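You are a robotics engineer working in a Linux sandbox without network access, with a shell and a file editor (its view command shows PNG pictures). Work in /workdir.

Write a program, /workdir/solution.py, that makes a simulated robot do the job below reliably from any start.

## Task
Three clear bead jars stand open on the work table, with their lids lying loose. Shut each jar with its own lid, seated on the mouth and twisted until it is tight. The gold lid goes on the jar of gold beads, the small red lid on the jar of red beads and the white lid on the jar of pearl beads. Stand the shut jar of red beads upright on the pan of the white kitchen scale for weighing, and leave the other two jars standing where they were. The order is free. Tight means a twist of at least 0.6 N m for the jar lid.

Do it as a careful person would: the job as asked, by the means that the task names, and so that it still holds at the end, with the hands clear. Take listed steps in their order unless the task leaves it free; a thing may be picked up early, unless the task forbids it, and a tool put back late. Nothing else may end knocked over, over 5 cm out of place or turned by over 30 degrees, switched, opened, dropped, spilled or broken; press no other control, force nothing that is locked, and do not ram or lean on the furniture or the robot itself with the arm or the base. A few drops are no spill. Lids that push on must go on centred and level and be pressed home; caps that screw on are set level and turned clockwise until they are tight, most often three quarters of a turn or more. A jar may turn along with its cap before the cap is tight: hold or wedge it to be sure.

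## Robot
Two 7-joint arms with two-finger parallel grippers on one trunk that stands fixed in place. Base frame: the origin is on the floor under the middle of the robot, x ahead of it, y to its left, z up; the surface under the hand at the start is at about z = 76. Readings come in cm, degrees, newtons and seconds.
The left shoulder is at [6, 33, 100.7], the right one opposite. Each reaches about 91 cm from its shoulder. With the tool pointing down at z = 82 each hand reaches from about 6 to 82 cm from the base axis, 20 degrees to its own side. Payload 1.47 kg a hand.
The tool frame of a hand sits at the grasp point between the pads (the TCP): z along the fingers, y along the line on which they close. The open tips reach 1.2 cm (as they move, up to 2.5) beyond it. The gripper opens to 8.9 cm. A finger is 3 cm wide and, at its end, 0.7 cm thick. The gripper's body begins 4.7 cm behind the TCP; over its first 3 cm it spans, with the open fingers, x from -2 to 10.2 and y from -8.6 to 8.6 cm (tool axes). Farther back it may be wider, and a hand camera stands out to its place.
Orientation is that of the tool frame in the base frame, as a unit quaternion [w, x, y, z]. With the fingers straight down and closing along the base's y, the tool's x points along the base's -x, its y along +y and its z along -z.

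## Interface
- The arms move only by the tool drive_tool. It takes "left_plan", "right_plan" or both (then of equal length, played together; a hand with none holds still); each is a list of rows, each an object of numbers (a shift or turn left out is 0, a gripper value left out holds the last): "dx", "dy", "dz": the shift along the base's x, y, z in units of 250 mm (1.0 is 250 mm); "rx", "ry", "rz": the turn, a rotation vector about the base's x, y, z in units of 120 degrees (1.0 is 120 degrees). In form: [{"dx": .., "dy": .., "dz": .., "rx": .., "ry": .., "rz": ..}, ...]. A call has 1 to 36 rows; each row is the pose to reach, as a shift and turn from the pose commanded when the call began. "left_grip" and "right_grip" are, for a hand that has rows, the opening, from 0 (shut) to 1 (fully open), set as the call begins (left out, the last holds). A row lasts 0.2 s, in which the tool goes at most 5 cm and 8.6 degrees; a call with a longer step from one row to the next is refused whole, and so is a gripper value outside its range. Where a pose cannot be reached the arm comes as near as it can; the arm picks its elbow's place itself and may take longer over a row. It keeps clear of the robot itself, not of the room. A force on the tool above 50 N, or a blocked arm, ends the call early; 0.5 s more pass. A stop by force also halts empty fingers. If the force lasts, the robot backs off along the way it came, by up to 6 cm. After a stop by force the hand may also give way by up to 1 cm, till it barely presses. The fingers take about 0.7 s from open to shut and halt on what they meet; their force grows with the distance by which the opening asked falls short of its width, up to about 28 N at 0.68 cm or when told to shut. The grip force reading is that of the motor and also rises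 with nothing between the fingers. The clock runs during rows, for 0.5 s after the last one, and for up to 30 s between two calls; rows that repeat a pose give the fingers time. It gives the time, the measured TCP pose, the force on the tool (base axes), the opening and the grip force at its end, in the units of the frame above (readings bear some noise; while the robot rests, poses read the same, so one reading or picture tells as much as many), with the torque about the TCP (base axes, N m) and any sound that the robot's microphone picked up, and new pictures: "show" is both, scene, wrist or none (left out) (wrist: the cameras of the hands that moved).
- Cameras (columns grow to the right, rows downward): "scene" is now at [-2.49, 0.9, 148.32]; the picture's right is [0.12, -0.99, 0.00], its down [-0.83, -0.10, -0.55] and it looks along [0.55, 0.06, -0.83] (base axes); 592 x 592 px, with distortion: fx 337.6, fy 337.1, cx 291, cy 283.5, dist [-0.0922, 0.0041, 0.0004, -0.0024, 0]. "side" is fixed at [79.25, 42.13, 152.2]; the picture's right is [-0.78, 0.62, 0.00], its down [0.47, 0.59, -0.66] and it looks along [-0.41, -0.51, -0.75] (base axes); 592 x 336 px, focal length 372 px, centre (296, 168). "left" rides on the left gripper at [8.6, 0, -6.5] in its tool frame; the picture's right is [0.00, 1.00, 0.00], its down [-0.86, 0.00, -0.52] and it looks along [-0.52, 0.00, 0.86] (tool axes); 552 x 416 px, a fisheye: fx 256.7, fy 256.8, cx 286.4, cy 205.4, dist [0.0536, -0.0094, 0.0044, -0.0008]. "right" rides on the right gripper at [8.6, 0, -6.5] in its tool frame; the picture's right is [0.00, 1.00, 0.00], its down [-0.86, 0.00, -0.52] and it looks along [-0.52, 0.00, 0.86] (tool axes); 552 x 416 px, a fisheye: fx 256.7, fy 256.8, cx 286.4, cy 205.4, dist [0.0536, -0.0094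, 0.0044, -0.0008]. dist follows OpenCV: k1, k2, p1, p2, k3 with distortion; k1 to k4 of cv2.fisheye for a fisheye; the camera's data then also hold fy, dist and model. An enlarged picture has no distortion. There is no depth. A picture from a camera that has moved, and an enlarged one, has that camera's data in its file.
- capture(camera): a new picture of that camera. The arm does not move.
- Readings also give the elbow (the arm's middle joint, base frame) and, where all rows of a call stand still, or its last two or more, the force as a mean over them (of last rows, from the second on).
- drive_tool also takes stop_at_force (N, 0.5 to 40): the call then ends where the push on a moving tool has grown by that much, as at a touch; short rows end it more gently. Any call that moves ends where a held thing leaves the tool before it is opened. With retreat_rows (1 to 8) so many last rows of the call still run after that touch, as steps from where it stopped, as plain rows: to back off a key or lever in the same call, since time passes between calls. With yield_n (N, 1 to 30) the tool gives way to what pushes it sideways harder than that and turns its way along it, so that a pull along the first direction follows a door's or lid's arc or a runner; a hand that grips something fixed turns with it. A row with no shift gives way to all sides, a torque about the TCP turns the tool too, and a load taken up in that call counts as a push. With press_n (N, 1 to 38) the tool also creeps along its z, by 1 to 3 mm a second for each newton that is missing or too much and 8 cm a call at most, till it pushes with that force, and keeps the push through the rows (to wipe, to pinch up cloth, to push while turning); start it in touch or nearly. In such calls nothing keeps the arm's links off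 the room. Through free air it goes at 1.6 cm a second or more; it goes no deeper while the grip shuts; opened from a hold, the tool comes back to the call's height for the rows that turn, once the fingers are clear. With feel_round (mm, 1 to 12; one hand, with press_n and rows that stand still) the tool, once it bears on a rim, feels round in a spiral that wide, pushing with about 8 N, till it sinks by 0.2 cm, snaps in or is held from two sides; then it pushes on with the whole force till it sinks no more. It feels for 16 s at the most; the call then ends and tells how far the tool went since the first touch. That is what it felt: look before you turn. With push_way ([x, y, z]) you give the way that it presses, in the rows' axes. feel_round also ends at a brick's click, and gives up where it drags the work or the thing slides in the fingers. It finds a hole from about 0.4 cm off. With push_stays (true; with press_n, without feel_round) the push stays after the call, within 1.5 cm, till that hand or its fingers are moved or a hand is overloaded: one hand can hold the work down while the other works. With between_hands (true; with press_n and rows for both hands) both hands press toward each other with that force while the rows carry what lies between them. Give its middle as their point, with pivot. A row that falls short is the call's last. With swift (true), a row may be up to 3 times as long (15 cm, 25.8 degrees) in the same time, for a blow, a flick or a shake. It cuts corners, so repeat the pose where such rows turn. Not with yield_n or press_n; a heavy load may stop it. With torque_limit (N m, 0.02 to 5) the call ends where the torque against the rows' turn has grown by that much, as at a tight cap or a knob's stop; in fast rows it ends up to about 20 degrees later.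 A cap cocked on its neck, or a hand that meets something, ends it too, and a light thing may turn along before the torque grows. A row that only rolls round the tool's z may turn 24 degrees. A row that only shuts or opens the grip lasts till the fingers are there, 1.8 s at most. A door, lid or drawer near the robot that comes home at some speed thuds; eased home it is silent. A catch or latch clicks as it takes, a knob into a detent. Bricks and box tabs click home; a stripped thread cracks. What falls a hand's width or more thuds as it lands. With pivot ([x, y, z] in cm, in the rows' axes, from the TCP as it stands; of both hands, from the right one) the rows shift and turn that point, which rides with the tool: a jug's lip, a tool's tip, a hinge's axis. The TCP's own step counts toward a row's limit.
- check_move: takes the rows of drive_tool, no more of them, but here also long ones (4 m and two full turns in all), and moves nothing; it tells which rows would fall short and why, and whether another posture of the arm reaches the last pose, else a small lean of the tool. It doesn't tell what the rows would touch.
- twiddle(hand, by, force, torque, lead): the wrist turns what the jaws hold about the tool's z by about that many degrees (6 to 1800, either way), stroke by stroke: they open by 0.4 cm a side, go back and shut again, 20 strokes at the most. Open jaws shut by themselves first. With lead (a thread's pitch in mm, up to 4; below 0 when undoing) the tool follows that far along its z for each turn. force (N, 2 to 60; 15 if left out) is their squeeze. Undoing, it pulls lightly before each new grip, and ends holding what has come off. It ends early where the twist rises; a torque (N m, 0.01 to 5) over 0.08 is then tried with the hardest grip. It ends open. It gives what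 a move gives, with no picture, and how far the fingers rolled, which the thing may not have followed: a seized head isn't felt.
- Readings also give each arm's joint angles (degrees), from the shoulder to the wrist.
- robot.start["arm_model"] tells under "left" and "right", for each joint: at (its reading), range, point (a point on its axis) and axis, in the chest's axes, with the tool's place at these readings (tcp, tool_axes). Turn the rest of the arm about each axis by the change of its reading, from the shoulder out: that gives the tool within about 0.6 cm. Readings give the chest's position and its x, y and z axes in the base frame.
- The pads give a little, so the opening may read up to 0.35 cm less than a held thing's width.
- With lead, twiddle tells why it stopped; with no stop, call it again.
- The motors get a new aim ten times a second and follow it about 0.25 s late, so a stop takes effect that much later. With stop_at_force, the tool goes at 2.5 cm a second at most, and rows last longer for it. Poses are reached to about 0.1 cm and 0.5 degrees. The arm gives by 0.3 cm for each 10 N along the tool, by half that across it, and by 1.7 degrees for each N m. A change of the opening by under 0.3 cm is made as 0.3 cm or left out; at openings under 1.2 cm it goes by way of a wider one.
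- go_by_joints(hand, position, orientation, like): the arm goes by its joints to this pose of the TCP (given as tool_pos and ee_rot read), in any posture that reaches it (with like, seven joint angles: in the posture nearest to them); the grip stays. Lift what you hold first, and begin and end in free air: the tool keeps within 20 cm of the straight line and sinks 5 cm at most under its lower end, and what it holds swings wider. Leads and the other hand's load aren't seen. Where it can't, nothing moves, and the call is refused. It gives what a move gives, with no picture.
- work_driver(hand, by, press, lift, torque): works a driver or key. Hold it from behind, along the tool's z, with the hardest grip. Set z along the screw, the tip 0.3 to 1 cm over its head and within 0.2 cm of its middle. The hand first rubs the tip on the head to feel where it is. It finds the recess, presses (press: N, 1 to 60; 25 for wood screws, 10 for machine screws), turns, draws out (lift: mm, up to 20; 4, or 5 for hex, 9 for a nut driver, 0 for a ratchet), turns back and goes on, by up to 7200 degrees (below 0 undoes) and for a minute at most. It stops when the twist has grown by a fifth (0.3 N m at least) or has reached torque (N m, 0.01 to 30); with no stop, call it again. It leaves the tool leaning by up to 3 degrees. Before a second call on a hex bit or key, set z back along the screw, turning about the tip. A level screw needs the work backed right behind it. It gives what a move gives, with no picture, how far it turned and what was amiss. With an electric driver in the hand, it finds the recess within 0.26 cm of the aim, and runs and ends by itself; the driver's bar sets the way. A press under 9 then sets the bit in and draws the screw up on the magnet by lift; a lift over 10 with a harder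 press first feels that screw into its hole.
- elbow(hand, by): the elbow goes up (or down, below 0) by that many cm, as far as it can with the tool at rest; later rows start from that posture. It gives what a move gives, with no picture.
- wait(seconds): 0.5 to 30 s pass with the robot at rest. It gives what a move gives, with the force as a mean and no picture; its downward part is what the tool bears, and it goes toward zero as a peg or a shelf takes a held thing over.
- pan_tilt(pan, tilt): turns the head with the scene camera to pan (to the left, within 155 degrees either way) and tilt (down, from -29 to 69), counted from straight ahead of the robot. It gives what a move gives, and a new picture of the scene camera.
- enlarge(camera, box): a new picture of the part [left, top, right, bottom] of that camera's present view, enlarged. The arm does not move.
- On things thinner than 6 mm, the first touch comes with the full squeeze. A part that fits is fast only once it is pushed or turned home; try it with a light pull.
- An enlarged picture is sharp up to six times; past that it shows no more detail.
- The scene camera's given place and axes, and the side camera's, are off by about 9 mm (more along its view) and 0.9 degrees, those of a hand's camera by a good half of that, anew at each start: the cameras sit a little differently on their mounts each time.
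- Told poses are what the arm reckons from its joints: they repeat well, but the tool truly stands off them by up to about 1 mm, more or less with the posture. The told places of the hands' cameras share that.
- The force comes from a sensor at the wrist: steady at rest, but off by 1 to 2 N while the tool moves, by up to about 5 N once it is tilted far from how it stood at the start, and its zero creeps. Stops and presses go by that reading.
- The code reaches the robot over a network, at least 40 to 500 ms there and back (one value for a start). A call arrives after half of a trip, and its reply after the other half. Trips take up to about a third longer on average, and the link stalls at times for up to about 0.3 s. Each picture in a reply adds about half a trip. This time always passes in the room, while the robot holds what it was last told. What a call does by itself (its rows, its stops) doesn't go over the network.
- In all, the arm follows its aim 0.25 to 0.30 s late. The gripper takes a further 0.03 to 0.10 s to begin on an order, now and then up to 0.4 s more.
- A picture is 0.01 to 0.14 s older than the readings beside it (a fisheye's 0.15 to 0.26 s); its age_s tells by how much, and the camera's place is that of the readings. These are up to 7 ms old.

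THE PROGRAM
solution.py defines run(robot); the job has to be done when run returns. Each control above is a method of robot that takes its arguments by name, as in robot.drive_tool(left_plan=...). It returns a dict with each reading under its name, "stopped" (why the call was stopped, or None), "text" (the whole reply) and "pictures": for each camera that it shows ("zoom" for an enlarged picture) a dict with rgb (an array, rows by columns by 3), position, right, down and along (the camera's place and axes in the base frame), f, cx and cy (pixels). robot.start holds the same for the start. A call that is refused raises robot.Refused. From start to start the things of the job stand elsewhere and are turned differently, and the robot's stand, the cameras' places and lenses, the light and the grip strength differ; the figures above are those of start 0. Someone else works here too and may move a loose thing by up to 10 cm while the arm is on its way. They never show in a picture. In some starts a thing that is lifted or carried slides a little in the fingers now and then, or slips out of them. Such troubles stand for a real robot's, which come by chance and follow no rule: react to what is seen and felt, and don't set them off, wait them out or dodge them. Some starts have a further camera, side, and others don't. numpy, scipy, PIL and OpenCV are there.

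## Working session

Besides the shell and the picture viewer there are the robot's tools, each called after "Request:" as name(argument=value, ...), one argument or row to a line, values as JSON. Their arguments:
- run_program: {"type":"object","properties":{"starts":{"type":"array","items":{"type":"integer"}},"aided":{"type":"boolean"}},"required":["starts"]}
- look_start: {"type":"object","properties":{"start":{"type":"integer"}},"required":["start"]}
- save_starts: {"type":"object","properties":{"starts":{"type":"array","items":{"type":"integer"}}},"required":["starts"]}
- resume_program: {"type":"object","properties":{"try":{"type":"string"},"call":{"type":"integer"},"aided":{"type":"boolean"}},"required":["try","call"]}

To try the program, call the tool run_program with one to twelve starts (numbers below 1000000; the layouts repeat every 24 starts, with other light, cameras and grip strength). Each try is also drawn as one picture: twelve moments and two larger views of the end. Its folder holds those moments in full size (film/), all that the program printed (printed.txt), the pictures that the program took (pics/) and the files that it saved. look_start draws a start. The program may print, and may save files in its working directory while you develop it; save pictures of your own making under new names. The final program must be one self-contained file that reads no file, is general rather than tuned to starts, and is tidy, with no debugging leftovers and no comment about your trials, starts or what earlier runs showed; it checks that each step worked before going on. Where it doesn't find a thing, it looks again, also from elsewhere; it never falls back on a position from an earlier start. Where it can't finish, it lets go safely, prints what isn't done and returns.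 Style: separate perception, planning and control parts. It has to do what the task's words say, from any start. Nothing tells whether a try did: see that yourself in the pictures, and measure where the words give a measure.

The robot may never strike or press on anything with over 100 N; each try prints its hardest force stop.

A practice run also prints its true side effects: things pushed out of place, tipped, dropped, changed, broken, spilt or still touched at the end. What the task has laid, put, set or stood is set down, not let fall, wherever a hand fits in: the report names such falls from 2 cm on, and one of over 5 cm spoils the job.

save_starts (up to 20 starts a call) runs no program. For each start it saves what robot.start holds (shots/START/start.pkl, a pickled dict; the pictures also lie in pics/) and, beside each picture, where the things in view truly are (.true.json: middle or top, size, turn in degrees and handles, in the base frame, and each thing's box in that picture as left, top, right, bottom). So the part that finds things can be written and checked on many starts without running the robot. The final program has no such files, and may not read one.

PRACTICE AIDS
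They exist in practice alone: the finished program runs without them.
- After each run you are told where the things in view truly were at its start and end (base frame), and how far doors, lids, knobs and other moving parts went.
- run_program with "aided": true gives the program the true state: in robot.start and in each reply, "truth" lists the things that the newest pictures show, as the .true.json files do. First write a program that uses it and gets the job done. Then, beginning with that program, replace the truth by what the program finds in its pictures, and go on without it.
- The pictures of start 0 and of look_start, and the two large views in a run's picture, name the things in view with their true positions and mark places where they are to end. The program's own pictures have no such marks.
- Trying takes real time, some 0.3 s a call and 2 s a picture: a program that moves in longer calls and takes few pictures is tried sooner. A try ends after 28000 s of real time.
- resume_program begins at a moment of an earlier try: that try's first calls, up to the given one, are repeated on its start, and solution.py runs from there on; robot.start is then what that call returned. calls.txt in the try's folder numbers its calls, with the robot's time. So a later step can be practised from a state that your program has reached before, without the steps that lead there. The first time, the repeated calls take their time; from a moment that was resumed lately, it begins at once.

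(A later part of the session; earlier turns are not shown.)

```bash
cd /workdir; sed -n 160,300p src/b_perception.py
```

```text
def sight_lids(view, grid, height):
    """Lids with their top at that height: plain discs that stand out from what lies around."""
    image, usable = level_picture(view, grid, height)
    scores, directions = 0.0, unit(np.arange(0, 360, 18.0))
    for direction in directions:
        inner, outer, beyond = (grid.shifted(image, (LID_TOP_RADIUS + d) * direction) for d in (-0.3, 0.3, 1.0))
        further_in = grid.shifted(image, (LID_TOP_RADIUS - 0.9) * direction)
        edge = soften(inner - outer - 0.6 * np.abs(further_in - inner))
        scores += (0.65 * edge + 0.35 * soften(inner - beyond)).max(2) / len(directions)
    detail = image - cv2.GaussianBlur(image, (0, 0), 0.4 / grid.step)
    scores /= 1 + grid.mean_around(detail ** 2, 2.4).max(2) / 100
    points = [(at_height(place, height), score) for place, score in grid.peaks(scores * usable, 0.33)]
    return [Sighting(view, lid_colour(view, point), point, score) for point, score in points]


def lid_colour(view, top):
    """A lid's colour, from its top and also from its wall, as glare can turn a top white."""
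    facing = bearing(view.eye - top) + np.arange(-50, 51, 10.0)
    face = top + at_height(1.3 * unit(np.linspace(0, 330, len(facing))), 0.0)
    wall = top + at_height(LID_RADIUS * unit(facing), -0.45 * LID_HEIGHT)
    redness, yellowness, whiteness = np.median(view.sample(np.stack([face, wall]))[0], 1).T
    tints = [(redness / (whiteness + 40)).max(), (yellowness / (whiteness + 40)).max(), 0.22]
    return COLOURS[np.argmax(tints)]


def scale_pattern():
    """Pairs of a lighter and a darker spot on the scale's top (its x runs away from the display):
    across its rim, round its display and round its button; and the weight of each pair."""
    half_x, half_y = SCALE_LENGTH / 2, SCALE_WIDTH / 2
    rim = [[(x, side * (half_y - 0.5)), (x, side * (half_y + 0.4))] for x in range(-6, 7, 2) for side in (-1, 1)]
    rim += [[(side * (half_x - 0.4), y), (side * (half_x + 0.4), y)] for y in (-4, -2, 0, 2, 4) for side in (-1, 1)]
    display = [[(-5.0, y), (-5.9, y)] for y in (-2.5, -1.5, 0, 1.5, 2.5)] + [[(x, 3.5), (x, 2.5)] for x in (-7.2, -6.2)]
    button = [[SCALE_BUTTON + 1.35 * way, SCALE_BUTTON + 0.65 * way] for way in unit(np.arange(-135, 46, 30.0))]
    weights = [np.full(len(part), share / len(part)) for part, share in ((rim, 0.5), (display, 0.25), (button, 0.25))]
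    return np.array(rim + display + button, float), np.concatenate(weights)


def turned(points, heading):
    """Level points of a thing's own frame, with the thing turned to that heading."""
    ahead = unit(heading)
    return points[..., :1] * ahead + points[..., 1:] * ahead[..., ::-1] * [-1, 1]


def sight_scale(view, grid, believed=None):
    """The kitchen scale, tried out where it is believed to be and round each dark spot that could be its button."""
    height = TABLE_Z + SCALE_HEIGHT
    pairs, weights = scale_pattern()
    smooth = cv2.GaussianBlur(view.channels[..., 2], (0, 0), 1.0)

    def best_of(centres, headings):
        spots = centres[:, None] + turned(pairs.reshape(-1, 2), headings[:, None])
        values, shown = (a.reshape(len(centres), -1, 2) for a in view.sample(at_height(spots, height), smooth))
        contrast, counted = values[..., 0] - values[..., 1], shown.all(2) * weights
        scores = (counted * contrast / (np.abs(contrast) + 12)).sum(1) / np.maximum(counted.sum(1), 0.6)
        best = np.argmax(scores)
        return centres[best], headings[best], scores[best]

    image, usable = level_picture(view, grid, height)
    spots = (grid.mean_around(image[..., 2], 3.0) - grid.mean_around(image[..., 2], 1.4)) * usable
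    headings = np.arange(-180, 180, 2.0)
    guesses = [best_of(place - turned(SCALE_BUTTON, headings), headings) for place, _ in grid.peaks(spots, 15.0, 30)]
    guesses = sorted(guesses, key=lambda guess: -guess[2])[:2] + ([(*believed, 0.0)] if believed else [])
    steps = np.array(list(itertools.product(range(-3, 4), repeat=3)), float)
    sightings = []
    for centre, heading, score in guesses:
        for size in (0.25, 0.08):
            centre, heading, score = best_of(centre + size * steps[:, :2], heading + 5 * size * steps[:, 2])
        pan, shown = view.sample(at_height(centre + turned(Grid(0.5, (-3, -5), (5, 5)).places, heading), height), smooth)
        steps_across = np.abs(np.diff(pan, 2, axis=0))[shown[1:-1]]
        expected = believed and distance(centre, believed[0]) < 1.0
        if score > 0.68 and (expected or shown.mean() > 0.3 and np.percentile(steps_across, 80) < 8.0):
            sightings.append(Sighting(view, "white", at_height(centre, height), score, heading))
    return sightings


def outline(kind, centre, eye):
    """Points on the edges that a collar or a lid shows to that eye, and the outward way across each."""
    radial = at_height(unit(bearing(eye - centre) + np.arange(-180, 180, 2.0)), 0.0)
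    points = centre + (COLLAR_RADIUS if kind == "collar" else LID_TOP_RADIUS) * radial
    if kind == "lid":
        near = radial[radial @ (eye - centre) > LID_RADIUS]
        points, radial = np.r_[points, centre + LID_RADIUS * near - [0, 0, LID_HEIGHT]], np.r_[radial, near]
    across = np.cross(np.cross([0, 0, 1.0], radial), eye - points)
    across /= np.linalg.norm(across, axis=1, keepdims=True)
    if kind == "collar":
        return np.r_[points + COLLAR_TUBE * across, points - COLLAR_TUBE * across], np.r_[across, -across]
    return points, across


def search_outline(view, kind, colour, centre, reach, depth, blur, steps):
    """Shift a collar or a lid's top, up to `reach` sideways and `depth` along the line of sight. Gives the
    centres at which its outline lies on the picture's edges, each with how well (1 at most), best first."""
    points, across = outline(kind, centre, view.eye)
    offsets = np.arange(-90, 91) * (1.5 * reach + 0.5 * depth + 4 * blur) / 90
    spacing = offsets[1] - offsets[0]
    values = view.sample(points[:, None] + offsets[:, None] * across[:, None])[0]
    values, across = ndimage.uniform_filter1d(values, 5, axis=0)[::2], across[::2]
    falls = -ndimage.gaussian_filter1d(values, blur / spacing, axis=1, order=1) * 2.5 * blur / spacing
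    edges = np.maximum(falls[..., COLOURS.index(colour)], 0) if kind == "collar" else np.linalg.norm(falls, axis=2)
    faint = np.clip(0.15 * values.sum(2).mean(1, keepdims=True), 6.0, 15.0)
    ways = np.array([[reach, 0, 0], [0, reach, 0], depth * (centre - view.eye) / distance(centre, view.eye)])
    shares = np.linspace(-1, 1, 2 * steps + 1)
    shifts = np.stack(np.meshgrid(shares, shares, shares if depth else [0.0]), -1) @ ways
    columns = shifts @ across.T / spacing + 90
    rows = np.broadcast_to(np.arange(len(across)), columns.shape)
    scores = ndimage.map_coordinates(edges / (edges + faint), [rows, columns], order=1).mean(-1)
    tops = scores == ndimage.maximum_filter(scores, 5)
    return sorted(zip(centre + shifts[tops], scores[tops]), key=lambda found: -found[1])


def fit_outline(view, kind, colour, centre, reach=0.4, depth=0.0):
    """The best fit of a collar or a lid's top near that centre, from coarse to fine; and how good it is."""
    pixel = view.pixel_size(centre)
    coarse = search_outline(view, kind, colour, centre, reach, depth, max(reach / 12, pixel), 14)
    fits = []
    for guess in [centre] + [found for found, _ in coarse[:5 if depth else 1]]:
        for share, blur in ((3, 0.03), (9, 0.015)):
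            guess, fit = search_outline(view, kind, colour, guess, reach / share, depth / share,
                                        max(blur, 0.7 * pixel), 6)[0]
        fits.append((guess, fit))
    return max(fits, key=lambda found: found[1])


def agree(sightings, views, slack):
    """The group of sightings that the views back best, less what speaks against it; and that backing."""
    best, best_backing = [], 0.0
    for seed in sightings:
        group, backing = [], 0.0
        for view in views:
            near = [s for s in sightings if s.view is view
                    and distance(s.point, seed.point) < slack[view.camera] + slack[seed.view.camera]]
            if near:
                group.append(max(near, key=lambda s: s.score))
                backing += group[-1].score - 0.4
            elif view.shows(seed.point, LID_RADIUS):
                backing -= 0.15
        if backing > best_backing:
            best, best_backing = group, backing
    return best, best_backing
```

```bash
cd /workdir; cat src/c_planning.py
```

```text
# ======================================================================================
# Planning. A pose is (x, y, z, heading, pitch) of the TCP; costs are infinite where
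# a pose is out of reach or touches something, and grow as its room shrinks.
# ======================================================================================

PARKED = {"left": np.array([38.0, 47.0, 106.0, -100.0, 90.0]), "right": np.array([38.0, -47.0, 106.0, 100.0, 90.0])}
TRAVEL_Z = 98.0
OPEN_FOR = {"jar": 7.3, "lid": 6.4}
OPEN_TO_REGRIP = 5.6
SIDE_GRIPS = ((13.0, 4.8, 0.0), (14.0, 5.6, 1.0))  # pitch, height over the jar's foot, cost
STROKES = ((30, -30, 0.0), (15, -40, 0.3), (40, -15, 0.3), (20, -20, 0.8), (0, -35, 1.2), (35, 0, 1.2))
CARRY_COST = 8.0


def other_hand(hand):
    return HANDS[1 - HANDS.index(hand)]


def make_poses(points, z, heading, pitch):
    points = np.asarray(points, float)
    return np.stack(np.broadcast_arrays(points[..., 0], points[..., 1], z, heading, pitch), -1).astype(float)


def raised(poses, z):
    return make_poses(poses, z, poses[..., 3], poses[..., 4])


def top_grip(kind, foot, heading, pitch):
    """The pose for taking a jar or a lid from above, with the fingers straight down or leaning."""
    sine, cosine = np.sin(np.radians(pitch)), np.cos(np.radians(pitch))
    height = 5.6 if kind == "jar" else 0.2 + fingertip_length(2 * LID_RADIUS) * sine + 1.55 * cosine
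    return make_poses(foot[:2] - 1.5 * np.asarray(cosine)[..., None] * unit(heading), foot[2] + height, heading, pitch)


def side_grip(foot, heading, pitch, height):
    """The pose for holding a jar still, with its mouth left free."""
    return make_poses(foot[:2] - 1.0 * unit(heading), foot[2] + height, heading, pitch)


def cross_grip(middle, heading, pitch, short):
    """The pose with the TCP that much short of a jar's middle."""
    tcp = middle - short * tool_frame(heading, pitch)[..., 2]
    return make_poses(tcp, tcp[..., 2], heading, pitch)


def load_spheres(kind, feet):
    """Balls that cover a carried jar or lid."""
    ring = unit(np.arange(0, 360, 45.0))
    balls = [(*(1.7 * way), 0.65, 0.65) for way in ring]
    if kind == "jar":
        balls = [(*(1.9 * way), 0.9, 0.9) for way in ring] + [(0, 0, 3.0, 2.8), (0, 0, 6.4, 2.8)]
    return np.array(balls) + np.c_[feet, np.zeros(len(feet))][:, None]


def gap_between(balls, others):
    """For each set of balls, its distance from the other arm. Finger may come close to finger,
    while the arm's links are given a wider berth."""
    squares = (balls[..., :3] ** 2).sum(-1)[..., None] + (others[:, :3] ** 2).sum(1) - 2 * balls[..., :3] @ others[:, :3].T
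    gaps = np.sqrt(np.maximum(squares, 0)) - balls[..., 3:] - others[:, 3]
    gaps[..., :FINGER_BALLS, :FINGER_BALLS] += 1.5
    gaps[..., HAND_BALLS:] -= 0.8
    return gaps.min((-2, -1))


def pinch(room, least):
    return np.where(room < least, np.inf, 4.0 * np.maximum(1 - (room - least) / 1.5, 0) ** 2)


@dataclass
class Carry:
    """Take a thing from above and set it down elsewhere, without turning it."""
    cost: float
    hand: str
    thing: tuple
    grip: np.ndarray
    route: np.ndarray
    goal: np.ndarray


class Righting(Carry):
    """Take the fallen jar across its axis, tip it upright on the way and set it down."""


@dataclass
class Capping:
    """Hold a jar with one hand and screw its lid on with the other, in strokes between two headings."""
    cost: float
    hand: str
    colour: str
    hold: np.ndarray
    stroke: tuple
    grip: np.ndarray = None
    route: np.ndarray = None


class Planner:
    def __init__(self, arms):
        self.arms = arms
        self.parked = {hand: self.postures(hand, PARKED[hand][None])[0][0] for hand in HANDS}
        self.setbacks = []

    def unwound(self, hand, poses):
        """The poses with headings between which the wrist can turn without passing its stop."""
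        outward = bearing(poses[..., :2] - self.arms[hand].shoulder[:2])
        return make_poses(poses, poses[..., 2], outward + wrap(poses[..., 3] - outward), poses[..., 4])

    def postures(self, hand, poses):
        """Joint angles for the poses, and which are in reach. A level hand needs a rolled forearm."""
        arm = self.arms[hand]
        aside = wrap(poses[:, 3] - bearing(poses[:, :2] - arm.shoulder[:2])) * arm.axes[0, 2]
        roll = np.where(poses[:, 4] < 40, np.sign(aside) * 100.0, 0.0)
        return arm.inverse(poses[:, :3], tool_frame(poses[:, 3], poses[:, 4]), roll)

    def resting(self, hand):
        return self.arms[hand].spheres(self.parked[hand], OPEN_FOR["jar"])[0]

    def assess(self, table, hand, poses, opening, without, other, load=None):
        """The cost of each pose, given the balls of the other arm and of any load."""
        arm, shape, poses = self.arms[hand], poses.shape[:-1], poses.reshape(-1, 5)
        joints, reached = self.postures(hand, poses)
        balls = arm.spheres(joints, opening)
        reached &= (balls[:, FINGER_BALLS:, 2] - balls[:, FINGER_BALLS:, 3]).min(1) > TABLE_Z + 0.2
        if load is not None:
            balls = np.concatenate([balls, load], 1)
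        to_limits = np.minimum(joints - arm.limits[:, 0], arm.limits[:, 1] - joints).min(1)
        cost = np.maximum(1 - to_limits / 20, 0) + 2 * np.maximum(1 - (joints[:, 3] - 40) / 15, 0)
        cost += np.maximum(1 - np.abs(joints[:, 5]) / 20, 0) * np.abs(np.sin(np.radians(joints[:, 4]))) * 6
        cost += pinch(table.room(balls, without).min(1), 0.3) + pinch(gap_between(balls, other), 0.3)
        cost += 4.0 * np.clip(1.0 - table.room_in_clutter(balls).min(1), 0, 4)
        return np.where(reached, cost, np.inf).reshape(shape)

    def assess_descent(self, table, hand, poses, opening, without, other):
        """The cost of coming straight down onto each pose from the travelling height."""
        column = np.stack([raised(poses, z) for z in np.linspace(poses[..., 2], TRAVEL_Z, 4)])
        return self.assess(table, hand, column, opening, without, other).max(0)

    def swing_is_clear(self, table, hand, start, end, other):
        """Whether the arm can go straight from one posture to another."""
        balls = self.arms[hand].spheres(np.linspace(start, end, 20), OPEN_FOR["jar"])
        return table.room(balls).min() > 2.0 and gap_between(balls, other).min() > 1.0

    def shyness(self, what, hand, headings):
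        """An extra cost for going about something in a way that has already failed."""
        return sum(6.0 * (np.abs(wrap(headings - heading)) < 20) for failed, by, heading in self.setbacks
                   if (failed, by) == (what, hand))

    def route(self, table, hand, thing, start, end, lifts, other):
        """Cost and poses of the best level way for a held thing, at the first lift that has a good one."""
        start, end = self.unwound(hand, start), self.unwound(hand, end)
        steps = max(2, int(distance(start[:2], end[:2]) / 1.6))
        along = (end[:2] - start[:2]) / steps
        across = 1.6 * unit(bearing(along) + 90)
        rows, columns = np.meshgrid(np.arange(-7, steps + 8), np.arange(-13, 14), indexing="ij")
        places = (start[:2] + rows[..., None] * along + columns[..., None] * across).reshape(-1, 2)
        share = distance(places, start[:2]) / (distance(places, start[:2]) + distance(places, end[:2]) + 1e-9)
        cells = np.arange(rows.size).reshape(rows.shape)
        first, last = cells[7, 13], cells[7 + steps, 13]
        pairs = ((cells[1:], cells[:-1]), (cells[:, 1:], cells[:, :-1]),
                 (cells[1:, 1:], cells[:-1, :-1]), (cells[1:, :-1], cells[:-1, 1:]))
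        one, two = (np.concatenate([pair[side].ravel() for pair in pairs]) for side in (0, 1))
        best = np.inf, None
        for number, lift in enumerate(lifts):
            poses = make_poses(places, start[2] + lift, start[3] + share * (end[3] - start[3]), start[4])
            load = load_spheres(thing[0], poses[:, :3] - start[:3] + table.feet[thing])
            costs = self.assess(table, hand, poses, 2 * SIZES[thing[0]][0], [thing], other, load)
            weights = distance(places[one], places[two]) * (1 + costs[one] + costs[two])
            usable = np.isfinite(weights)
            graph = sparse.coo_matrix((weights[usable], (one[usable], two[usable])), (rows.size,) * 2)
            lengths, before = csgraph.dijkstra(graph, directed=False, indices=first, return_predecessors=True)
            if np.isfinite(lengths[last]):
                path = [last]
                while path[-1] != first:
                    path.append(before[path[-1]])
                cost = lengths[last] / 40 + 0.5 * costs[path].max() + 1.5 * number
                if cost < best[0]:
                    way = poses[path[::-1]]
                    way[1:-1] = (way[:-2] + 2 * way[1:-1] + way[2:]) / 4
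                    best = cost, way
            if best[0] < 1.5 * (number + 2):
                break
        return best

    def carry(self, table, thing, goal):
        """The best way to bring a jar or a lid to that foot point, or None."""
        kind, foot = thing[0], table.feet[thing]
        headings, pitches = (a.ravel() for a in np.meshgrid(np.arange(-180, 180, 10.0), [90.0, 80.0, 70.0, 60.0, 50.0]))
        takes, puts = top_grip(kind, foot, headings, pitches), top_grip(kind, goal, headings, pitches)
        options = []
        for hand in HANDS:
            other = self.resting(other_hand(hand))
            costs = sum(self.assess_descent(table, hand, poses, OPEN_FOR[kind], [thing], other) for poses in (takes, puts))
            costs = costs + (90 - pitches) / 15 + self.shyness(thing, hand, headings)
            costs[np.abs(self.unwound(hand, takes)[:, 3] - self.unwound(hand, puts)[:, 3]) > 1] = np.inf
            options += [(costs[n], hand, n) for n in np.flatnonzero(np.isfinite(costs))]
        lifts = (3.0,) if max(goal[2], foot[2]) > TABLE_Z + 1 else (1.3, 3.2)
        if kind == "lid":
            lifts = (3.2, 11.0)
        best = None
        for cost, hand, n in sorted(options)[:8]:
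            if best and best.cost < cost + 2.0:
                break
            extra, route = self.route(table, hand, thing, takes[n], puts[n], lifts, self.resting(other_hand(hand)))
            if cost + extra < (best.cost if best else np.inf):
                best = Carry(cost + extra, hand, thing, takes[n], route, goal)
        return best

    def righting(self, table):
        """The best way to stand the fallen jar up on the pan or on a free spot nearby, or None."""
        jar, middle, heading, rise = ("jar", "red"), table.fallen[:3], table.fallen[3], table.fallen[4]
        spots = np.vstack([table.free_spots(jar), table.pan()])
        spots = np.repeat(spots[np.argsort(distance(spots, middle))[:10]], 9, 0)
        facings, height = np.resize(np.arange(-120, 121, 30.0), len(spots)), TABLE_Z + 8.3
        options = []
        for hand, pitch, short in itertools.product(HANDS, (15.0, 25.0, 35.0, 50.0), (0.8, 1.6)):
            other = self.resting(other_hand(hand))
            grip = self.unwound(hand, cross_grip(middle, heading, pitch + 90 - rise, short))
            cost = self.assess_descent(table, hand, grip[None], OPEN_FOR["jar"], [], other)[0]
            if np.isfinite(cost) and grip[2] > top_grip("lid", np.array([0, 0, TABLE_Z]), 0.0, 90 - abs(90 - grip[4]))[2]:
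                puts = self.unwound(hand, cross_grip(spots + [0, 0, JAR_HEIGHT / 2], facings, pitch, short))
                routes = np.linspace(raised(grip, height), raised(puts, height), 12)
                load = np.c_[routes.reshape(-1, 5)[:, :3], np.full(routes[..., 0].size, 5.2)][:, None]
                costs = self.assess(table, hand, routes, 2 * JAR_RADIUS, [], other, load).max(0)
                costs += self.assess_descent(table, hand, puts, OPEN_FOR["jar"], [], other)
                costs += cost + short + distance(spots, middle) / 10 + np.abs(puts[:, 3] - grip[3]) / 120
                n = np.argmin(costs)
                options.append(Righting(costs[n] + self.shyness(jar, hand, grip[3]), hand, jar, grip, routes[:, n], spots[n]))
        return min((option for option in options if np.isfinite(option.cost)), key=lambda o: o.cost, default=None)

    def holds(self, table, colour, hand):
        """The ways to hold a jar where it stands while `hand` screws, best first."""
        jar, lid, holder = ("jar", colour), ("lid", colour), other_hand(hand)
        foot, headings = table.feet[jar], np.arange(-130, 131, 10.0)
        screwing_z = top_grip("lid", foot, 0.0, 90.0)[2] + SHUT_JAR_HEIGHT - LID_HEIGHT
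        poses = np.concatenate([side_grip(foot, headings, pitch, height) for pitch, height, _ in SIDE_GRIPS])
        costs = self.assess_descent(table, holder, poses, OPEN_FOR["jar"], [jar], self.resting(hand))
        costs += np.repeat([grip[2] for grip in SIDE_GRIPS], len(headings)) + self.shyness(jar, holder, poses[:, 3])
        turns = np.array([np.linspace(first, last, 4) for first, last, _ in STROKES])
        options = []
        for n in np.argsort(costs)[:min(8, np.isfinite(costs).sum())]:
            middle = self.unwound(hand, make_poses(foot, 0.0, poses[n, 3], 90.0))[3]
            screwing = make_poses(foot, screwing_z + np.array([0.0, 3.0])[:, None, None], middle + turns, 90.0)
            extra = self.assess(table, hand, screwing, OPEN_TO_REGRIP, [jar, lid], self.holding(holder, poses[n]))
            extra[np.abs(self.unwound(hand, screwing)[..., 3] - screwing[..., 3]) > 1] = np.inf
            extra = extra.max((0, 2)) + [stroke[2] for stroke in STROKES]
            if np.isfinite(extra.min()):
                stroke = tuple(middle + turns[np.argmin(extra), [0, -1]])
                options.append(Capping(costs[n] + extra.min(), hand, colour, poses[n], stroke))
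        return sorted(options, key=lambda option: option.cost)

    def holding(self, hand, pose):
        return self.arms[hand].spheres(self.postures(hand, pose[None])[0], 2 * JAR_RADIUS)[0]

    def with_lid(self, table, plan):
        """The plan with a way to fetch the lid while the jar is held, or None."""
        hand, lid = plan.hand, ("lid", plan.colour)
        if plan.colour in table.lidded:
            seat = table.feet["jar", plan.colour] + [0, 0, SEATED_JAR_HEIGHT - LID_HEIGHT]
            return replace(plan, grip=top_grip("lid", seat, np.mean(plan.stroke), 90.0))
        other = self.holding(other_hand(hand), plan.hold)
        grips = self.unwound(hand, top_grip("lid", table.feet[lid], np.arange(-180, 180, 10.0), 90.0))
        over_jar = top_grip("lid", table.feet["jar", plan.colour], np.mean(plan.stroke), 90.0)
        costs = self.assess_descent(table, hand, grips, OPEN_FOR["lid"], [lid], other)
        costs += np.abs(grips[:, 3] - over_jar[3]) / 120 + self.shyness(lid, hand, grips[:, 3])
        for n in np.argsort(costs)[:min(3, np.isfinite(costs).sum())]:
            above = self.postures(hand, raised(grips[[n]], TRAVEL_Z))[0][0]
            if self.swing_is_clear(table, hand, self.parked[hand], above, other):
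                extra, route = self.route(table, hand, lid, grips[n], over_jar, (11.0, 15.0, 20.0), other)
                if route is not None:
                    return replace(plan, cost=plan.cost + costs[n] + extra, grip=grips[n], route=route)
        return None

    def capping(self, table, colour):
        """The best way to shut a jar where it stands, or None. If the lid has to be brought
        nearer first, the plan has no grip."""
        options = []
        for hand in HANDS:
            holds = self.holds(table, colour, hand)
            options += [replace(plan, cost=plan.cost + CARRY_COST + 4.0) for plan in holds[:1]]
            for plan in holds[:4]:
                if plan.cost + 1.5 < min(option.cost for option in options):
                    options += filter(None, [self.with_lid(table, plan)])
        return min(options, key=lambda option: option.cost, default=None)

    def shift(self, table, thing, colour):
        """Cost and carry of moving a thing to where a jar can then be shut most easily, or None."""
        foot, spots = table.feet[thing], table.free_spots(thing)
        spots = spots[distance(spots, foot) > 3.0]
        prospects = []
        for spot in spots[np.argsort(distance(spots, foot))]:
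            if any(distance(spot, tried) < 5.0 for _, tried in prospects):
                continue
            plan = self.capping(table.with_thing_at(thing, spot), colour)
            prospects.append((plan.cost + distance(spot, foot) / 10 if plan else np.inf, spot))
            if min(cost for cost, _ in prospects) < 3.5 + distance(spot, foot) / 10:
                break
        trips = 2 if thing[0] == "jar" and thing[1] != "red" and thing[1] not in table.homes else 1
        for cost, spot in sorted(prospects, key=lambda prospect: prospect[0])[:5]:
            carry = self.carry(table, thing, spot) if np.isfinite(cost) else None
            if carry:
                return cost + trips * CARRY_COST + 0.3 * carry.cost, carry
        return None

    def next_step(self, table):
        """What to do next: a Capping, a Carry, a Righting, or None if nothing more can be done."""
        righting = table.fallen is not None and table.scale and self.righting(table)
        if righting:
            return righting
        for colour in table.shut & set(table.homes):
            carry = ("jar", colour) in table.feet and self.carry(table, ("jar", colour), table.homes[colour])
            if carry:
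                return carry
        waiting = [c for c in COLOURS if c not in table.shut and ("jar", c) in table.feet
                   and (("lid", c) in table.feet or c in table.lidded)]
        plans = {colour: self.capping(table, colour) for colour in waiting}
        options = [(plan.cost, plan) for plan in plans.values() if plan and plan.grip is not None]
        if min((cost for cost, _ in options), default=np.inf) > CARRY_COST + 4.0:
            if "red" in table.shut and ("jar", "red") in table.feet and table.scale and not table.red_is_on_pan():
                carry = self.carry(table, ("jar", "red"), table.pan())
                if carry:
                    return carry
            for colour, plan in plans.items():
                things = [("jar", colour)] + ([("lid", colour)] if plan and plan.grip is None else [])
                options += filter(None, [self.shift(table, thing, colour) for thing in things])
        return min(options, key=lambda option: option[0], default=(None, None))[1]
```

```bash
cd /workdir; cat src/d_control.py
```

```text
# ======================================================================================
# Control
# ======================================================================================

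LOOKOUTS = (((48, 16, 100, -175), (60, 8, 100, -50), (58, 22, 100, 95)),
            ((40, 8, 102, -90), (52, 36, 100, -120), (44, 28, 104, 130), (62, 14, 102, 20)))
HALFWAY = {"left": np.array([48.0, 26.0, 104.0, 0.0, 90.0]), "right": np.array([48.0, -26.0, 104.0, 0.0, 90.0])}
LOOK_FROM = {"jar": 8.7, "lid": 11.5}
ENOUGH_TWIST, MOST_TWIST = 0.7, 1.25
THREAD_PITCH = 0.3


class Setback(Exception):
    """A step hasn't worked out. `blame` names the way of going about it that should be shunned."""

    def __init__(self, message, blame=None):
        super().__init__(message)
        self.blame = blame


class Slip(Setback):
    """A held thing has slid in the fingers, or out of them."""


class Rig:
    """The robot's controls in terms of poses. It keeps the newest readings and each hand's aim."""

    def __init__(self, robot, planner):
        self.robot, self.planner, self.readings = robot, planner, robot.start
        self.aims = {hand: self.placement(hand) for hand in HANDS}
        self.mounts, self.zooms, self.tares = {}, [], {}

    def read(self, hand, name):
        return np.array(self.readings[f"{hand}_{name}"], float)

    def placement(self, hand):
        return self.read(hand, "tool_pos"), Rotation.from_quat(np.roll(self.read(hand, "ee_rot"), -1)).as_matrix()

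    def as_pose(self, hand, position, frame):
        pitch = np.degrees(np.arctan2(-frame[2, 2], frame[2, 0]))
        return self.planner.unwound(hand, np.r_[position, bearing(frame[:, 1]) + 90, pitch])

    def pose(self, hand):
        return self.as_pose(hand, *self.placement(hand))

    def aim(self, hand):
        return self.as_pose(hand, *self.aims[hand])

    def balls(self, hand):
        return self.planner.arms[hand].spheres(self.read(hand, "joint angles"), self.read(hand, "grip_width"))[0]

    def call(self, control, **arguments):
        try:
            reply = getattr(self.robot, control)(**arguments)
        except self.robot.Refused as refusal:
            raise Setback(f"{control} was refused: {refusal}") from refusal
        if "left_tool_pos" in reply:
            self.readings = reply
        return reply

    def swing(self, hand, pose):
        """One call of go_by_joints, through free air."""
        frame = tool_frame(pose[3], pose[4])
        reply = self.call("go_by_joints", hand=hand, position=pose[:3].tolist(),
                          orientation=np.roll(Rotation.from_matrix(frame).as_quat(), 1).tolist(),
                          like=self.planner.postures(hand, pose[None])[0][0].tolist())
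        self.aims[hand] = self.placement(hand) if reply["stopped"] else (pose[:3], frame)
        if distance(self.read(hand, "tool_pos"), pose[:3]) > 1.0:
            raise Setback(f"the {hand} hand didn't get through")

    def travel(self, hand, pose):
        """Swing to the pose; if that can't be done in one go, by way of an easy posture."""
        try:
            self.swing(hand, pose)
        except Setback:
            self.swing(hand, HALFWAY[hand])
            self.swing(hand, pose)

    def drive(self, hand, poses, **options):
        """One call of drive_tool with a row for each pose. Gives why it stopped, if it did."""
        position, frame = self.aims[hand]
        frames = tool_frame(poses[:, 3], poses[:, 4])
        turns = np.degrees(Rotation.from_matrix(frames @ frame.T).as_rotvec())
        rows = [dict(zip(("dx", "dy", "dz", "rx", "ry", "rz"), row))
                for row in np.c_[(poses[:, :3] - position) / 25, turns / 120].tolist()]
        stopped = self.call("drive_tool", **{f"{hand}_plan": rows}, **options)["stopped"]
        astray = stopped or "press_n" in options or distance(self.read(hand, "tool_pos"), poses[-1, :3]) > 0.6
        self.aims[hand] = self.placement(hand) if astray else (poses[-1, :3], frames[-1])
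        return stopped

    def glide(self, hand, poses, step=1.5, turn=6.0, rest=0, **options):
        """Pass through the poses in rows of at most that many cm and degrees. Gives why it stopped, if it did."""
        way = self.planner.unwound(hand, np.vstack([self.aim(hand), poses]))
        legs = np.maximum(distance(way[1:, :3], way[:-1, :3]) / step, distance(way[1:, 3:], way[:-1, 3:]) / turn)
        clock = np.r_[0.0, np.cumsum(legs + 1e-6)]
        ticks = np.r_[np.linspace(0, clock[-1], int(np.ceil(clock[-1])) + 1)[1:], [clock[-1]] * rest]
        rows = np.stack([np.interp(ticks, clock, column) for column in way.T], 1)
        for part in np.array_split(rows, (len(rows) + 35) // 36):
            stopped = self.drive(hand, part, **options)
            if stopped:
                return stopped
        return None

    def move(self, hand, poses, **options):
        """A glide that has to get to its end."""
        stopped = self.glide(hand, poses, **options)
        if stopped and "left the tool" in stopped:
            raise Slip(f"the {hand} hand has lost what it held")
        if stopped or distance(self.read(hand, "tool_pos"), np.atleast_2d(poses)[-1, :3]) > 0.6:
            raise Setback(f"the {hand} hand was held up")

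    def grip(self, hand, opening):
        """Open or shut the fingers. Gives their width."""
        self.drive(hand, self.aim(hand)[None], **{f"{hand}_grip": opening / FULL_OPENING})
        return self.read(hand, "grip_width")

    def close_on(self, hand, pose):
        """Come down gently to the pose, note the force that the empty hand reads there, and shut the fingers."""
        self.move(hand, [raised(pose, self.aim(hand)[2] - 1.0), pose], step=0.5, rest=3, stop_at_force=7)
        self.tares[hand] = self.read(hand, "wrist_force")
        self.grip(hand, 0.0)

    def bears_weight(self, hand):
        """Whether a jar's weight, and no push from the side, is on the hand."""
        load = self.read(hand, "wrist_force") - self.tares[hand]
        return load[2] < -0.45 and distance(load[:2], 0) < 1.8

    def pinches(self, hand):
        return self.read(hand, "grip_width") > 3.8 and self.read(hand, "finger_force") > 8

    def holds(self, hand, kind):
        return self.pinches(hand) and abs(self.read(hand, "grip_width") - 2 * SIZES[kind][0]) < 0.35

    def view(self, camera, box=None):
        """A new picture of that camera, or of a part of what it sees."""
        if box is None:
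            picture = self.call("capture", camera=camera)["pictures"][camera]
        else:
            picture = self.call("enlarge", camera=camera, box=box)["pictures"]["zoom"]
        return self.as_view(picture, camera)

    def as_view(self, picture, camera):
        view = View(picture, camera, np.concatenate([self.balls(hand) for hand in HANDS]))
        view.correct(self.mounts.get(camera, np.zeros(6)))
        return view

    def scene_views(self):
        """The left and the right half of the work area, enlarged from the head's camera."""
        if not self.zooms:
            view = self.as_view(self.call("pan_tilt", pan=0, tilt=46)["pictures"]["scene"], "scene")
            for middle in view.project(np.array([[57.0, 20.0, 80.0], [57.0, -20.0, 80.0]])):
                self.zooms.append([int(v) for v in np.r_[middle - 0.31 * view.lens["f"], middle + 0.31 * view.lens["f"]]])
        return [self.view("scene", box) for box in self.zooms]

    def lookout_views(self, lookouts):
        """Pictures of each hand's camera from these places, mirrored for the right hand."""
        views = []
        for hand, side in zip(HANDS, (1, -1)):
            for x, y, z, heading in lookouts:
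                self.travel(hand, np.array([x, side * y, z, side * heading, 90.0]))
                self.call("wait", seconds=0.5)
                views.append(self.view(hand))
            self.travel(hand, PARKED[hand])
        return views


def thread_has_ended(twists):
    """Whether the twist, read at even steps, has levelled off at its height or has leapt as at a stop."""
    if len(twists) < 5 or max(twists[:-2]) < 0.4:
        return False
    level = max(twists) - min(twists[-4:]) < 0.03 and max(twists) - twists[-1] < 0.015
    return level or twists[-1] - max(twists[:-2]) > 0.19


class Screwing:
    """Set a lid, which `hand` holds over a jar, on its mouth and turn it tight."""

    def __init__(self, rig, plan, foot, collar_shows):
        self.rig, self.hand, self.holder, self.colour = rig, plan.hand, other_hand(plan.hand), plan.colour
        self.first, self.last = plan.stroke
        self.foot, self.held_at = foot, rig.read(self.holder, "tool_pos")
        self.collar = foot + [0, 0, COLLAR_HEIGHT]
        if collar_shows:
            self.collar, _ = fit_outline(rig.view(self.holder), "collar", self.colour, self.collar, 0.6, 0.8)
        self.seat_z = top_grip("lid", foot, 0.0, 90.0)[2] + SEATED_JAR_HEIGHT - LID_HEIGHT
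        self.axis, self.turned = None, 0.0

    def measure_lid(self, expected):
        """Where the holding hand's camera sees the lid's top, counted from the jar's foot; or None."""
        origin = self.collar - [0, 0, COLLAR_HEIGHT] + self.rig.read(self.holder, "tool_pos") - self.held_at
        top, fit = fit_outline(self.rig.view(self.holder), "lid", self.colour, origin + expected, 0.9, 0.9)
        return top - origin if fit > 0.4 else None

    def lid_is_down(self):
        """Whether the lid is seen to sit over the jar's neck."""
        top = self.measure_lid(np.array([0, 0, SEATED_JAR_HEIGHT - 0.1]))
        return top is not None and distance(top[:2], 0) < 0.8 and -0.6 < top[2] - SEATED_JAR_HEIGHT < 0.27

    def seat(self):
        """Centre the lid over the mouth and lower it till it sinks over the neck."""
        rig, hand = self.rig, self.hand
        on_rim = top_grip("lid", self.foot + [0, 0, JAR_HEIGHT], rig.aim(hand)[3], 90.0)
        resting = np.array([0, 0, JAR_HEIGHT + LID_HEIGHT])
        for _ in range(4):
            rig.glide(hand, on_rim + [0, 0, 0.7, 0, 0], step=0.8, rest=1, stop_at_force=6)
            top = self.measure_lid(resting + rig.pose(hand)[:3] - on_rim[:3])
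            if top is not None:
                on_rim[:3] = rig.pose(hand)[:3] + resting - top
            rig.move(hand, on_rim + [0, 0, 0.3, 0, 0])
            rig.glide(hand, on_rim - [0, 0, 1.2, 0, 0], step=0.25, stop_at_force=3)
            if rig.holds(hand, "lid") and rig.pose(hand)[2] > on_rim[2] - 0.35:
                rig.drive(hand, np.tile(rig.aim(hand), (2, 1)), press_n=6, feel_round=3)
            if self.lid_is_down():
                return
            if not rig.holds(hand, "lid"):
                raise Setback("the lid has left the fingers")
            rig.move(hand, raised(rig.aim(hand), on_rim[2] + 0.7), step=0.4)
        raise Setback("the lid doesn't go over the jar's neck")

    def find_axis(self):
        """The seated lid's middle is under the TCP, unless the hand's camera shows that it has slid aside."""
        self.axis = self.rig.pose(self.hand)[:2]
        top, fit = fit_outline(self.rig.view(self.hand), "lid", self.colour,
                               at_height(self.axis, self.foot[2] + SEATED_JAR_HEIGHT), 1.2)
        if fit > 0.45 and distance(top[:2], self.axis) > 0.3:
            self.axis = top[:2]

    def pose_at(self, heading, push=0.0):
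        """The hand's pose at that heading, as deep as the thread has drawn the lid by now."""
        return make_poses(self.axis, self.seat_z - THREAD_PITCH * min(self.turned, 290) / 360 - push, heading, 90.0)

    def turn_to(self, heading, push, **options):
        start = self.rig.pose(self.hand)[3]
        deeper = THREAD_PITCH * (start - heading) / 360
        stopped = self.rig.glide(self.hand, self.pose_at(heading, push + deeper), **options)
        self.turned += start - self.rig.pose(self.hand)[3]
        return stopped

    def twist(self):
        return self.rig.read(self.hand, "wrist_torque")[2]

    def regrip(self):
        """Let go of the lid, turn back and take it again. Gives the twist that the empty hand reads."""
        self.rig.grip(self.hand, OPEN_TO_REGRIP)
        self.rig.move(self.hand, self.pose_at(self.first, -0.05), turn=8.0)
        idle = self.twist()
        self.rig.grip(self.hand, 0.0)
        if not self.rig.holds(self.hand, "lid"):
            raise Setback("the lid isn't between the fingers")
        return idle

    def run_down(self):
        """Turn the lid clockwise in strokes, pressing it lightly, till it begins to bind."""
        while self.turned < 720:
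            self.regrip()
            self.rig.move(self.hand, self.pose_at(self.first, 0.06))
            if self.turn_to(self.last, 0.08, turn=5.0, torque_limit=0.25):
                return
        raise Setback("the thread doesn't take")

    def tighten(self):
        """Inch the lid on till the twist is well over what is asked and the thread is at its end.
        Turning that adds no twist is kept short, as the jar may be going round in the other hand."""
        twists, in_vain, at_end = [0.0], 0.0, False
        for _ in range(5):
            idle = self.regrip()
            while self.rig.aim(self.hand)[3] > self.last + 1.0:
                step = 4.0 if max(twists) < 0.3 else 1.5
                self.turn_to(self.rig.aim(self.hand)[3] - step, 0.2, turn=2.0, rest=1)
                twists.append(self.twist() - idle)
                best = max(twists)
                in_vain += step * (0.55 < best and twists[-1] < max(twists[:-1]) + 0.01)
                at_end = at_end or thread_has_ended(twists)
                if best > ENOUGH_TWIST and (at_end or best > MOST_TWIST or in_vain > 21.0):
                    return best
        if max(twists) < ENOUGH_TWIST:
            raise Setback(f"the twist stays at {max(twists):.2f} N m")
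        return max(twists)
```

```bash
cd /workdir; cat src/e_job.py; cat dev/hook.py; ls runs | tail -20
```

```text
# ======================================================================================
# The job
# ======================================================================================

class Job:
    MOST_STEPS = 24

    def __init__(self, robot):
        chest = np.array(robot.start["chest position"], float)
        self.planner = Planner({hand: Arm(robot.start["arm_model"][hand], chest) for hand in HANDS})
        self.rig = Rig(robot, self.planner)
        self.table = Table()
        self.wary = True

    def undone(self):
        table = self.table
        parts = [f"the {colour} lid isn't screwed on" for colour in COLOURS if colour not in table.shut]
        parts += [f"the jar for the {colour} lid isn't back in its place" for colour in table.homes]
        if not table.red_is_on_pan():
            parts.append("the jar of red beads isn't on the scale")
        return parts

    def survey(self, thorough=False):
        """Find everything on the table, from further lookouts if something is missing."""
        rig, table = self.rig, self.table
        before, views = table.feet, rig.scene_views()
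        for lookouts in LOOKOUTS:
            views += rig.lookout_views(lookouts)
            rig.mounts = rig.mounts or find_mounts(table, views)
            table.scale = find_scale(table, views)
            table.feet = find_things(table, views)
            if table.scale and len(table.feet) == len(table.things()) and not thorough:
                break
        toppled = "red" in table.shut and ("jar", "red") not in table.feet
        table.fallen = find_fallen_jar(table, views) if toppled else None
        table.map_clutter(views)
        self.wary = any(distance(foot, before.get(thing, 0.0)) > 1.0 for thing, foot in table.feet.items())

    def notice_moves(self, views, but=None):
        """Raise a Setback if the views show a thing away from its place."""
        for thing, place in find_things(self.table, views).items():
            if self.wary and thing != but and 2.0 < distance(place, self.table.feet.get(thing, place)) < 13.0:
                raise Setback(f"the {thing[1]} {thing[0]} has been moved")

    def look_closely(self, hand, thing):
        """Where the thing under that hand is exactly. Neither it nor anything else may have been moved."""
        table, view = self.table, self.rig.view(hand)
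        foot = find_near(view, table, thing)
        if foot is None:
            table.misses.append((thing, table.feet[thing]))
            raise Setback(f"the {thing[1]} {thing[0]} isn't where it was")
        if thing[0] == "lid" and lies_upside_down(view, foot):
            table.misses.append((thing, table.feet[thing]))
            raise Setback(f"the {thing[1]} lid lies upside down")
        self.notice_moves(self.rig.scene_views(), but=thing)
        return foot

    def take(self, hand, thing, grip, kind):
        """Come down on a thing from above and shut the fingers on it, or on its lid if that is the `kind`.
        Gives the pose at which they hold it."""
        rig = self.rig
        try:
            rig.travel(hand, raised(grip, max(TRAVEL_Z, grip[2] + LOOK_FROM[kind])))
            rig.move(hand, raised(grip, grip[2] + LOOK_FROM[kind]), rest=1,
                     **{f"{hand}_grip": OPEN_FOR[kind] / FULL_OPENING})
            foot = self.look_closely(hand, thing)
            grip = grip + np.r_[foot - self.table.feet[thing], 0, 0]
            self.table.feet[thing] = foot
            rig.close_on(hand, grip)
            if not rig.holds(hand, kind):
                raise Setback(f"the fingers haven't got the {thing[1]} {kind}")
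        except Setback as setback:
            setback.blame = (thing, hand, grip[3])
            raise
        return grip

    def bring(self, hand, thing, route):
        """Lift what the hand holds and take it along the route. A jar that slides down in the fingers
        would be dragged, so it goes in short legs, and its grip and its weight are checked after each."""
        rig, kind = self.rig, thing[0]
        for leg in [raised(rig.aim(hand), route[0, 2])] + (list(route[1:]) if kind == "jar" else [route[1:]]):
            rig.move(hand, leg, step=1.3, turn=5.0, rest=3)
            if not rig.holds(hand, kind) or kind == "jar" and not rig.bears_weight(hand):
                raise Slip(f"the {thing[1]} {kind} has slid in the fingers")

    def set_down(self, hand, pose):
        """Lower what the hand holds till it bears, which should be at about that pose."""
        rig = self.rig
        rig.move(hand, raised(pose, rig.aim(hand)[2]))
        if not rig.glide(hand, raised(pose, pose[2] - 1.0), step=0.35, stop_at_force=4):
            raise Setback("nothing bears what the hand sets down")

    def put_back(self, hand, thing, route, grip, setback):
        """If the fingers still have the thing, retrace the route and set it down where it was taken.
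        A jar that has slipped goes back no farther than to level ground, and is raised anew for that."""
        rig, table = self.rig, self.table
        if not rig.pinches(hand):
            return
        reached = np.argmin(distance(route[:, :2], rig.pose(hand)[:2]))
        way = np.vstack([raised(rig.aim(hand), route[0, 2]), route[reached::-1]])
        if thing[0] == "jar" and isinstance(setback, Slip):
            level = [table.is_level(thing, table.feet[thing] + pose[:3] - grip[:3]) for pose in way[:-1]] + [True]
            way = rig.aim(hand) if level[0] else raised(way[:level.index(True) + 1], route[0, 2] + SCALE_HEIGHT)
        rig.glide(hand, way, step=1.0, turn=5.0)
        rig.glide(hand, raised(rig.aim(hand), grip[2] - 1.0), step=0.35, stop_at_force=4)

    def withdraw(self, hand, opening):
        """Let go, rise straight up and park the hand."""
        rig = self.rig
        if distance(rig.read(hand, "tool_pos"), PARKED[hand][:3]) < 2.0:
            return
        if abs(rig.read(hand, "grip_width") - opening) > 0.3:
            rig.grip(hand, opening)
        rig.glide(hand, raised(rig.aim(hand), max(TRAVEL_Z, rig.aim(hand)[2])), step=2.0)
        rig.travel(hand, PARKED[hand])

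    def check_scale(self, hand, thing, goal):
        """Make sure that the scale is still under the jar that the hand holds over its pan."""
        table = self.table.with_thing_at(thing, goal + [0, 0, 1.2])
        scale = find_scale(table, [self.rig.view(hand)] + self.rig.scene_views())
        if self.wary and (scale is None or distance(scale[0], table.scale[0]) > 1.0):
            raise Setback("the scale isn't where it was")

    def carry(self, plan):
        rig, table, hand, thing, kind = self.rig, self.table, plan.hand, plan.thing, plan.thing[0]
        try:
            grip = self.take(hand, thing, plan.grip, kind)
            start = table.feet[thing]
            if kind == "jar" and thing[1] != "red":
                table.homes.setdefault(thing[1], start)
            try:
                self.bring(hand, thing, plan.route)
                if table.on_scale(plan.goal):
                    self.check_scale(hand, thing, plan.goal)
                self.set_down(hand, grip + np.r_[plan.goal - start, 0, 0])
            except Setback as setback:
                self.put_back(hand, thing, plan.route, grip, setback)
                raise
            table.feet[thing] = plan.goal
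            rig.grip(hand, OPEN_FOR[kind])
            rig.move(hand, raised(rig.aim(hand), rig.aim(hand)[2] + LOOK_FROM[kind]), rest=1)
            table.feet[thing] = self.look_closely(hand, thing)
            if kind == "jar" and distance(table.feet[thing], table.homes.get(thing[1], 0.0)) < 1.5:
                del table.homes[thing[1]]
        finally:
            self.withdraw(hand, OPEN_FOR[kind])

    def stand_up(self, plan):
        rig, table, hand = self.rig, self.table, plan.hand
        try:
            rig.travel(hand, raised(plan.grip, TRAVEL_Z))
            rig.move(hand, raised(plan.grip, plan.grip[2] + LOOK_FROM["jar"]), rest=1,
                     **{f"{hand}_grip": OPEN_FOR["jar"] / FULL_OPENING})
            seen = find_fallen_jar(table, [rig.view(hand)] + rig.scene_views())
            if seen is None or distance(seen[:2], table.fallen[:2]) > 1.8:
                raise Setback("the fallen jar isn't where it was")
            rig.close_on(hand, plan.grip)
            if not rig.holds(hand, "jar"):
                raise Setback("the fingers haven't got the fallen jar")
            rig.move(hand, plan.route, step=1.2, turn=4.0)
        except Setback as setback:
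            setback.blame = (plan.thing, hand, plan.grip[3])
            raise
        finally:
            if rig.pinches(hand):
                rig.glide(hand, raised(rig.aim(hand), plan.goal[2] + JAR_RADIUS), step=0.35, stop_at_force=4)
            self.withdraw(hand, OPEN_FOR["jar"])
        self.survey()

    def seat_lid(self, plan, screwing):
        """Take hold of the lid where it sits on its jar, or fetch it from the table and seat it."""
        table, hand, lid = self.table, plan.hand, ("lid", plan.colour)
        if plan.colour in table.lidded:
            self.take(hand, ("jar", plan.colour), plan.grip, "lid")
            return
        grip = self.take(hand, lid, plan.grip, "lid")
        try:
            self.bring(hand, lid, plan.route)
            screwing.seat()
        except Setback as setback:
            self.put_back(hand, lid, plan.route, grip, setback)
            raise
        table.lidded.add(plan.colour)
        del table.feet[lid]

    def cap(self, plan):
        rig, table, hand, holder = self.rig, self.table, plan.hand, other_hand(plan.hand)
        jar = ("jar", plan.colour)
        try:
            self.take(holder, jar, plan.hold, "jar")
            screwing = Screwing(rig, plan, table.feet[jar], collar_shows=plan.colour not in table.lidded)
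            try:
                self.seat_lid(plan, screwing)
                screwing.find_axis()
                screwing.run_down()
                twist = screwing.tighten()
                rig.grip(hand, OPEN_TO_REGRIP)
                rig.move(hand, screwing.pose_at(np.mean(plan.stroke), -0.05))
            finally:
                self.withdraw(hand, OPEN_TO_REGRIP)
            if not screwing.lid_is_down():
                raise Setback(f"the {plan.colour} lid isn't seen to sit down on its jar")
            print(f"The {plan.colour} lid is on: turned {screwing.turned:.0f} degrees, to {twist:.2f} N m.")
            table.shut.add(plan.colour)
        finally:
            self.withdraw(holder, OPEN_FOR["jar"])

    def work(self):
        for hand in HANDS:
            self.rig.travel(hand, PARKED[hand])
            self.rig.grip(hand, OPEN_FOR["jar"])
        self.survey()
        stuck = False
        for _ in range(self.MOST_STEPS):
            step = self.planner.next_step(self.table)
            try:
                if step:
                    {Capping: self.cap, Carry: self.carry, Righting: self.stand_up}[type(step)](step)
                    self.wary = True
                elif not self.undone():
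                    self.notice_moves(self.rig.scene_views())
                    return
                elif stuck:
                    return
                else:
                    self.survey(thorough=True)
            except Setback as setback:
                print(f"Looking again, as {setback}.")
                self.survey()
                if setback.blame and not self.wary:
                    self.planner.setbacks.append(setback.blame)
            stuck = step is None


def run(robot):
    job = Job(robot)
    try:
        job.work()
    except Setback as setback:
        print(f"Giving up, as {setback}.")
    undone = job.undone()
    print("Not done: " + "; ".join(undone) + "." if undone else "All three jars are shut, and the red one is on the scale.")


# ---- practice logging (not part of the final program) ----
import json as _json, time as _time
_LOG = open("trace.txt", "w")
def _say(*a):
    print(*a, file=_LOG, flush=True)
def _truth(reply):
    return [(t["name"].split()[0], *t["centre"], t.get("yaw"), t.get("tilt")) for t in reply.get("truth") or []
            if "centre" in t and ("jar" in t["name"] or t["name"] == "kitchen scale")]
_call = Rig.call
_N = [0]
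def _logged(self, control, **a):
    _N[0] += 1
    try:
        r = _call(self, control, **a)
    except Setback as e:
        _say(_N[0], control, "REFUSED", e); raise
    h = a.get("hand") or ("left" if "left_plan" in a else "right" if "right_plan" in a else None)
    if h:
        o = other_hand(h)
        opts = {k: (round(v, 2) if isinstance(v, float) else v) for k, v in a.items() if not isinstance(v, (list, str))}
        snd = [l for l in r["text"].split("\n") if "sound" in l.lower() or "hear" in l.lower()]
        _say(_N[0], "t%.1f" % r["t"], control[:5], h[0], len(a.get(h + "_plan", [])), opts, self.pose(h).round(2), "F", r[h + "_wrist_force"], "T", r[h + "_wrist_torque"],
             "w", r[h + "_grip_width"], r[h + "_finger_force"], "q", np.round(r[h + "_joint angles"]).astype(int), "| o", r[o + "_tool_pos"], r[o + "_wrist_force"], (r["stopped"] or "")[:110], snd or "")
    else:
        _say(_N[0], control, a.get("camera", ""), _truth(r) if a.get("camera") != "scene" else "")
    return r
Rig.call = _logged
def _wrap(owner, name, show):
    inner = owner[name] if isinstance(owner, dict) else getattr(owner, name)
    def outer(*a, **k):
        t = _time.process_time(); r = inner(*a, **k); text = show(r, *a, **k)
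        if text: _say("  #", name, text, "[%.1fs]" % (_time.process_time() - t))
        return r
    owner.__setitem__(name, outer) if isinstance(owner, dict) else setattr(owner, name, outer)
np.set_printoptions(suppress=True, precision=2, linewidth=250)
_G = globals()
_wrap(_G, "find_things", lambda r, *a: " ".join("%s%s%s" % (k[0][0], k[1][0], v) for k, v in r.items()))
_wrap(_G, "find_scale", lambda r, *a: str(r))
_wrap(_G, "find_mounts", lambda r, *a: _json.dumps({k: v.round(5).tolist() for k, v in r.items()}))
_wrap(_G, "find_near", lambda r, v, t, th, **k: "%s %s believed %s" % (th, r, t.feet[th]))
_wrap(_G, "fit_outline", lambda r, v, kind, c, centre, *a, **k: "%s %s %s from %s" % (kind, r[0], round(r[1], 2), centre) if v.pixel_size(r[0]) < 0.05 else "")
def _plan(p, *a):
    if isinstance(p, Carry):
        return "CARRY %s %s grip %s goal %s cost %.1f lift %.1f" % (p.thing, p.hand, p.grip, p.goal, p.cost, p.route[0, 2] - p.grip[2])
    return "CAP %s %s hold %s stroke %s grip %s cost %.1f lift %.1f" % (p.colour, p.hand, p.hold, np.round(p.stroke), p.grip, p.cost, p.route[0, 2] - p.grip[2] if p.route is not None else 0) if p else "NONE"
_wrap(Planner, "next_step", _plan)
_wrap(_G, "find_fallen_jar", lambda r, *a: "%s" % (r,))
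_wrap(Screwing, "measure_lid", lambda r, *a: "%s" % (r,))
_wrap(Screwing, "seat", lambda r, self: "%s %s z %.2f heading %.0f" % (self.colour, self.rig.pose(self.hand)[:2], self.rig.pose(self.hand)[2], self.rig.pose(self.holder)[3]))
_wrap(Screwing, "find_axis", lambda r, self: "%s" % (self.axis - self.rig.pose(self.hand)[:2]))
Job.MOST_STEPS = 10
021_start23
022_start16
022_start18
022_start21
023_start100
023_start101
023_start102
023_start103
023_start104
023_start105
023_start106
023_start107
023_start108
023_start109
023_start110
023_start111
024_start103
025_start103
026_start103
027_start103
```

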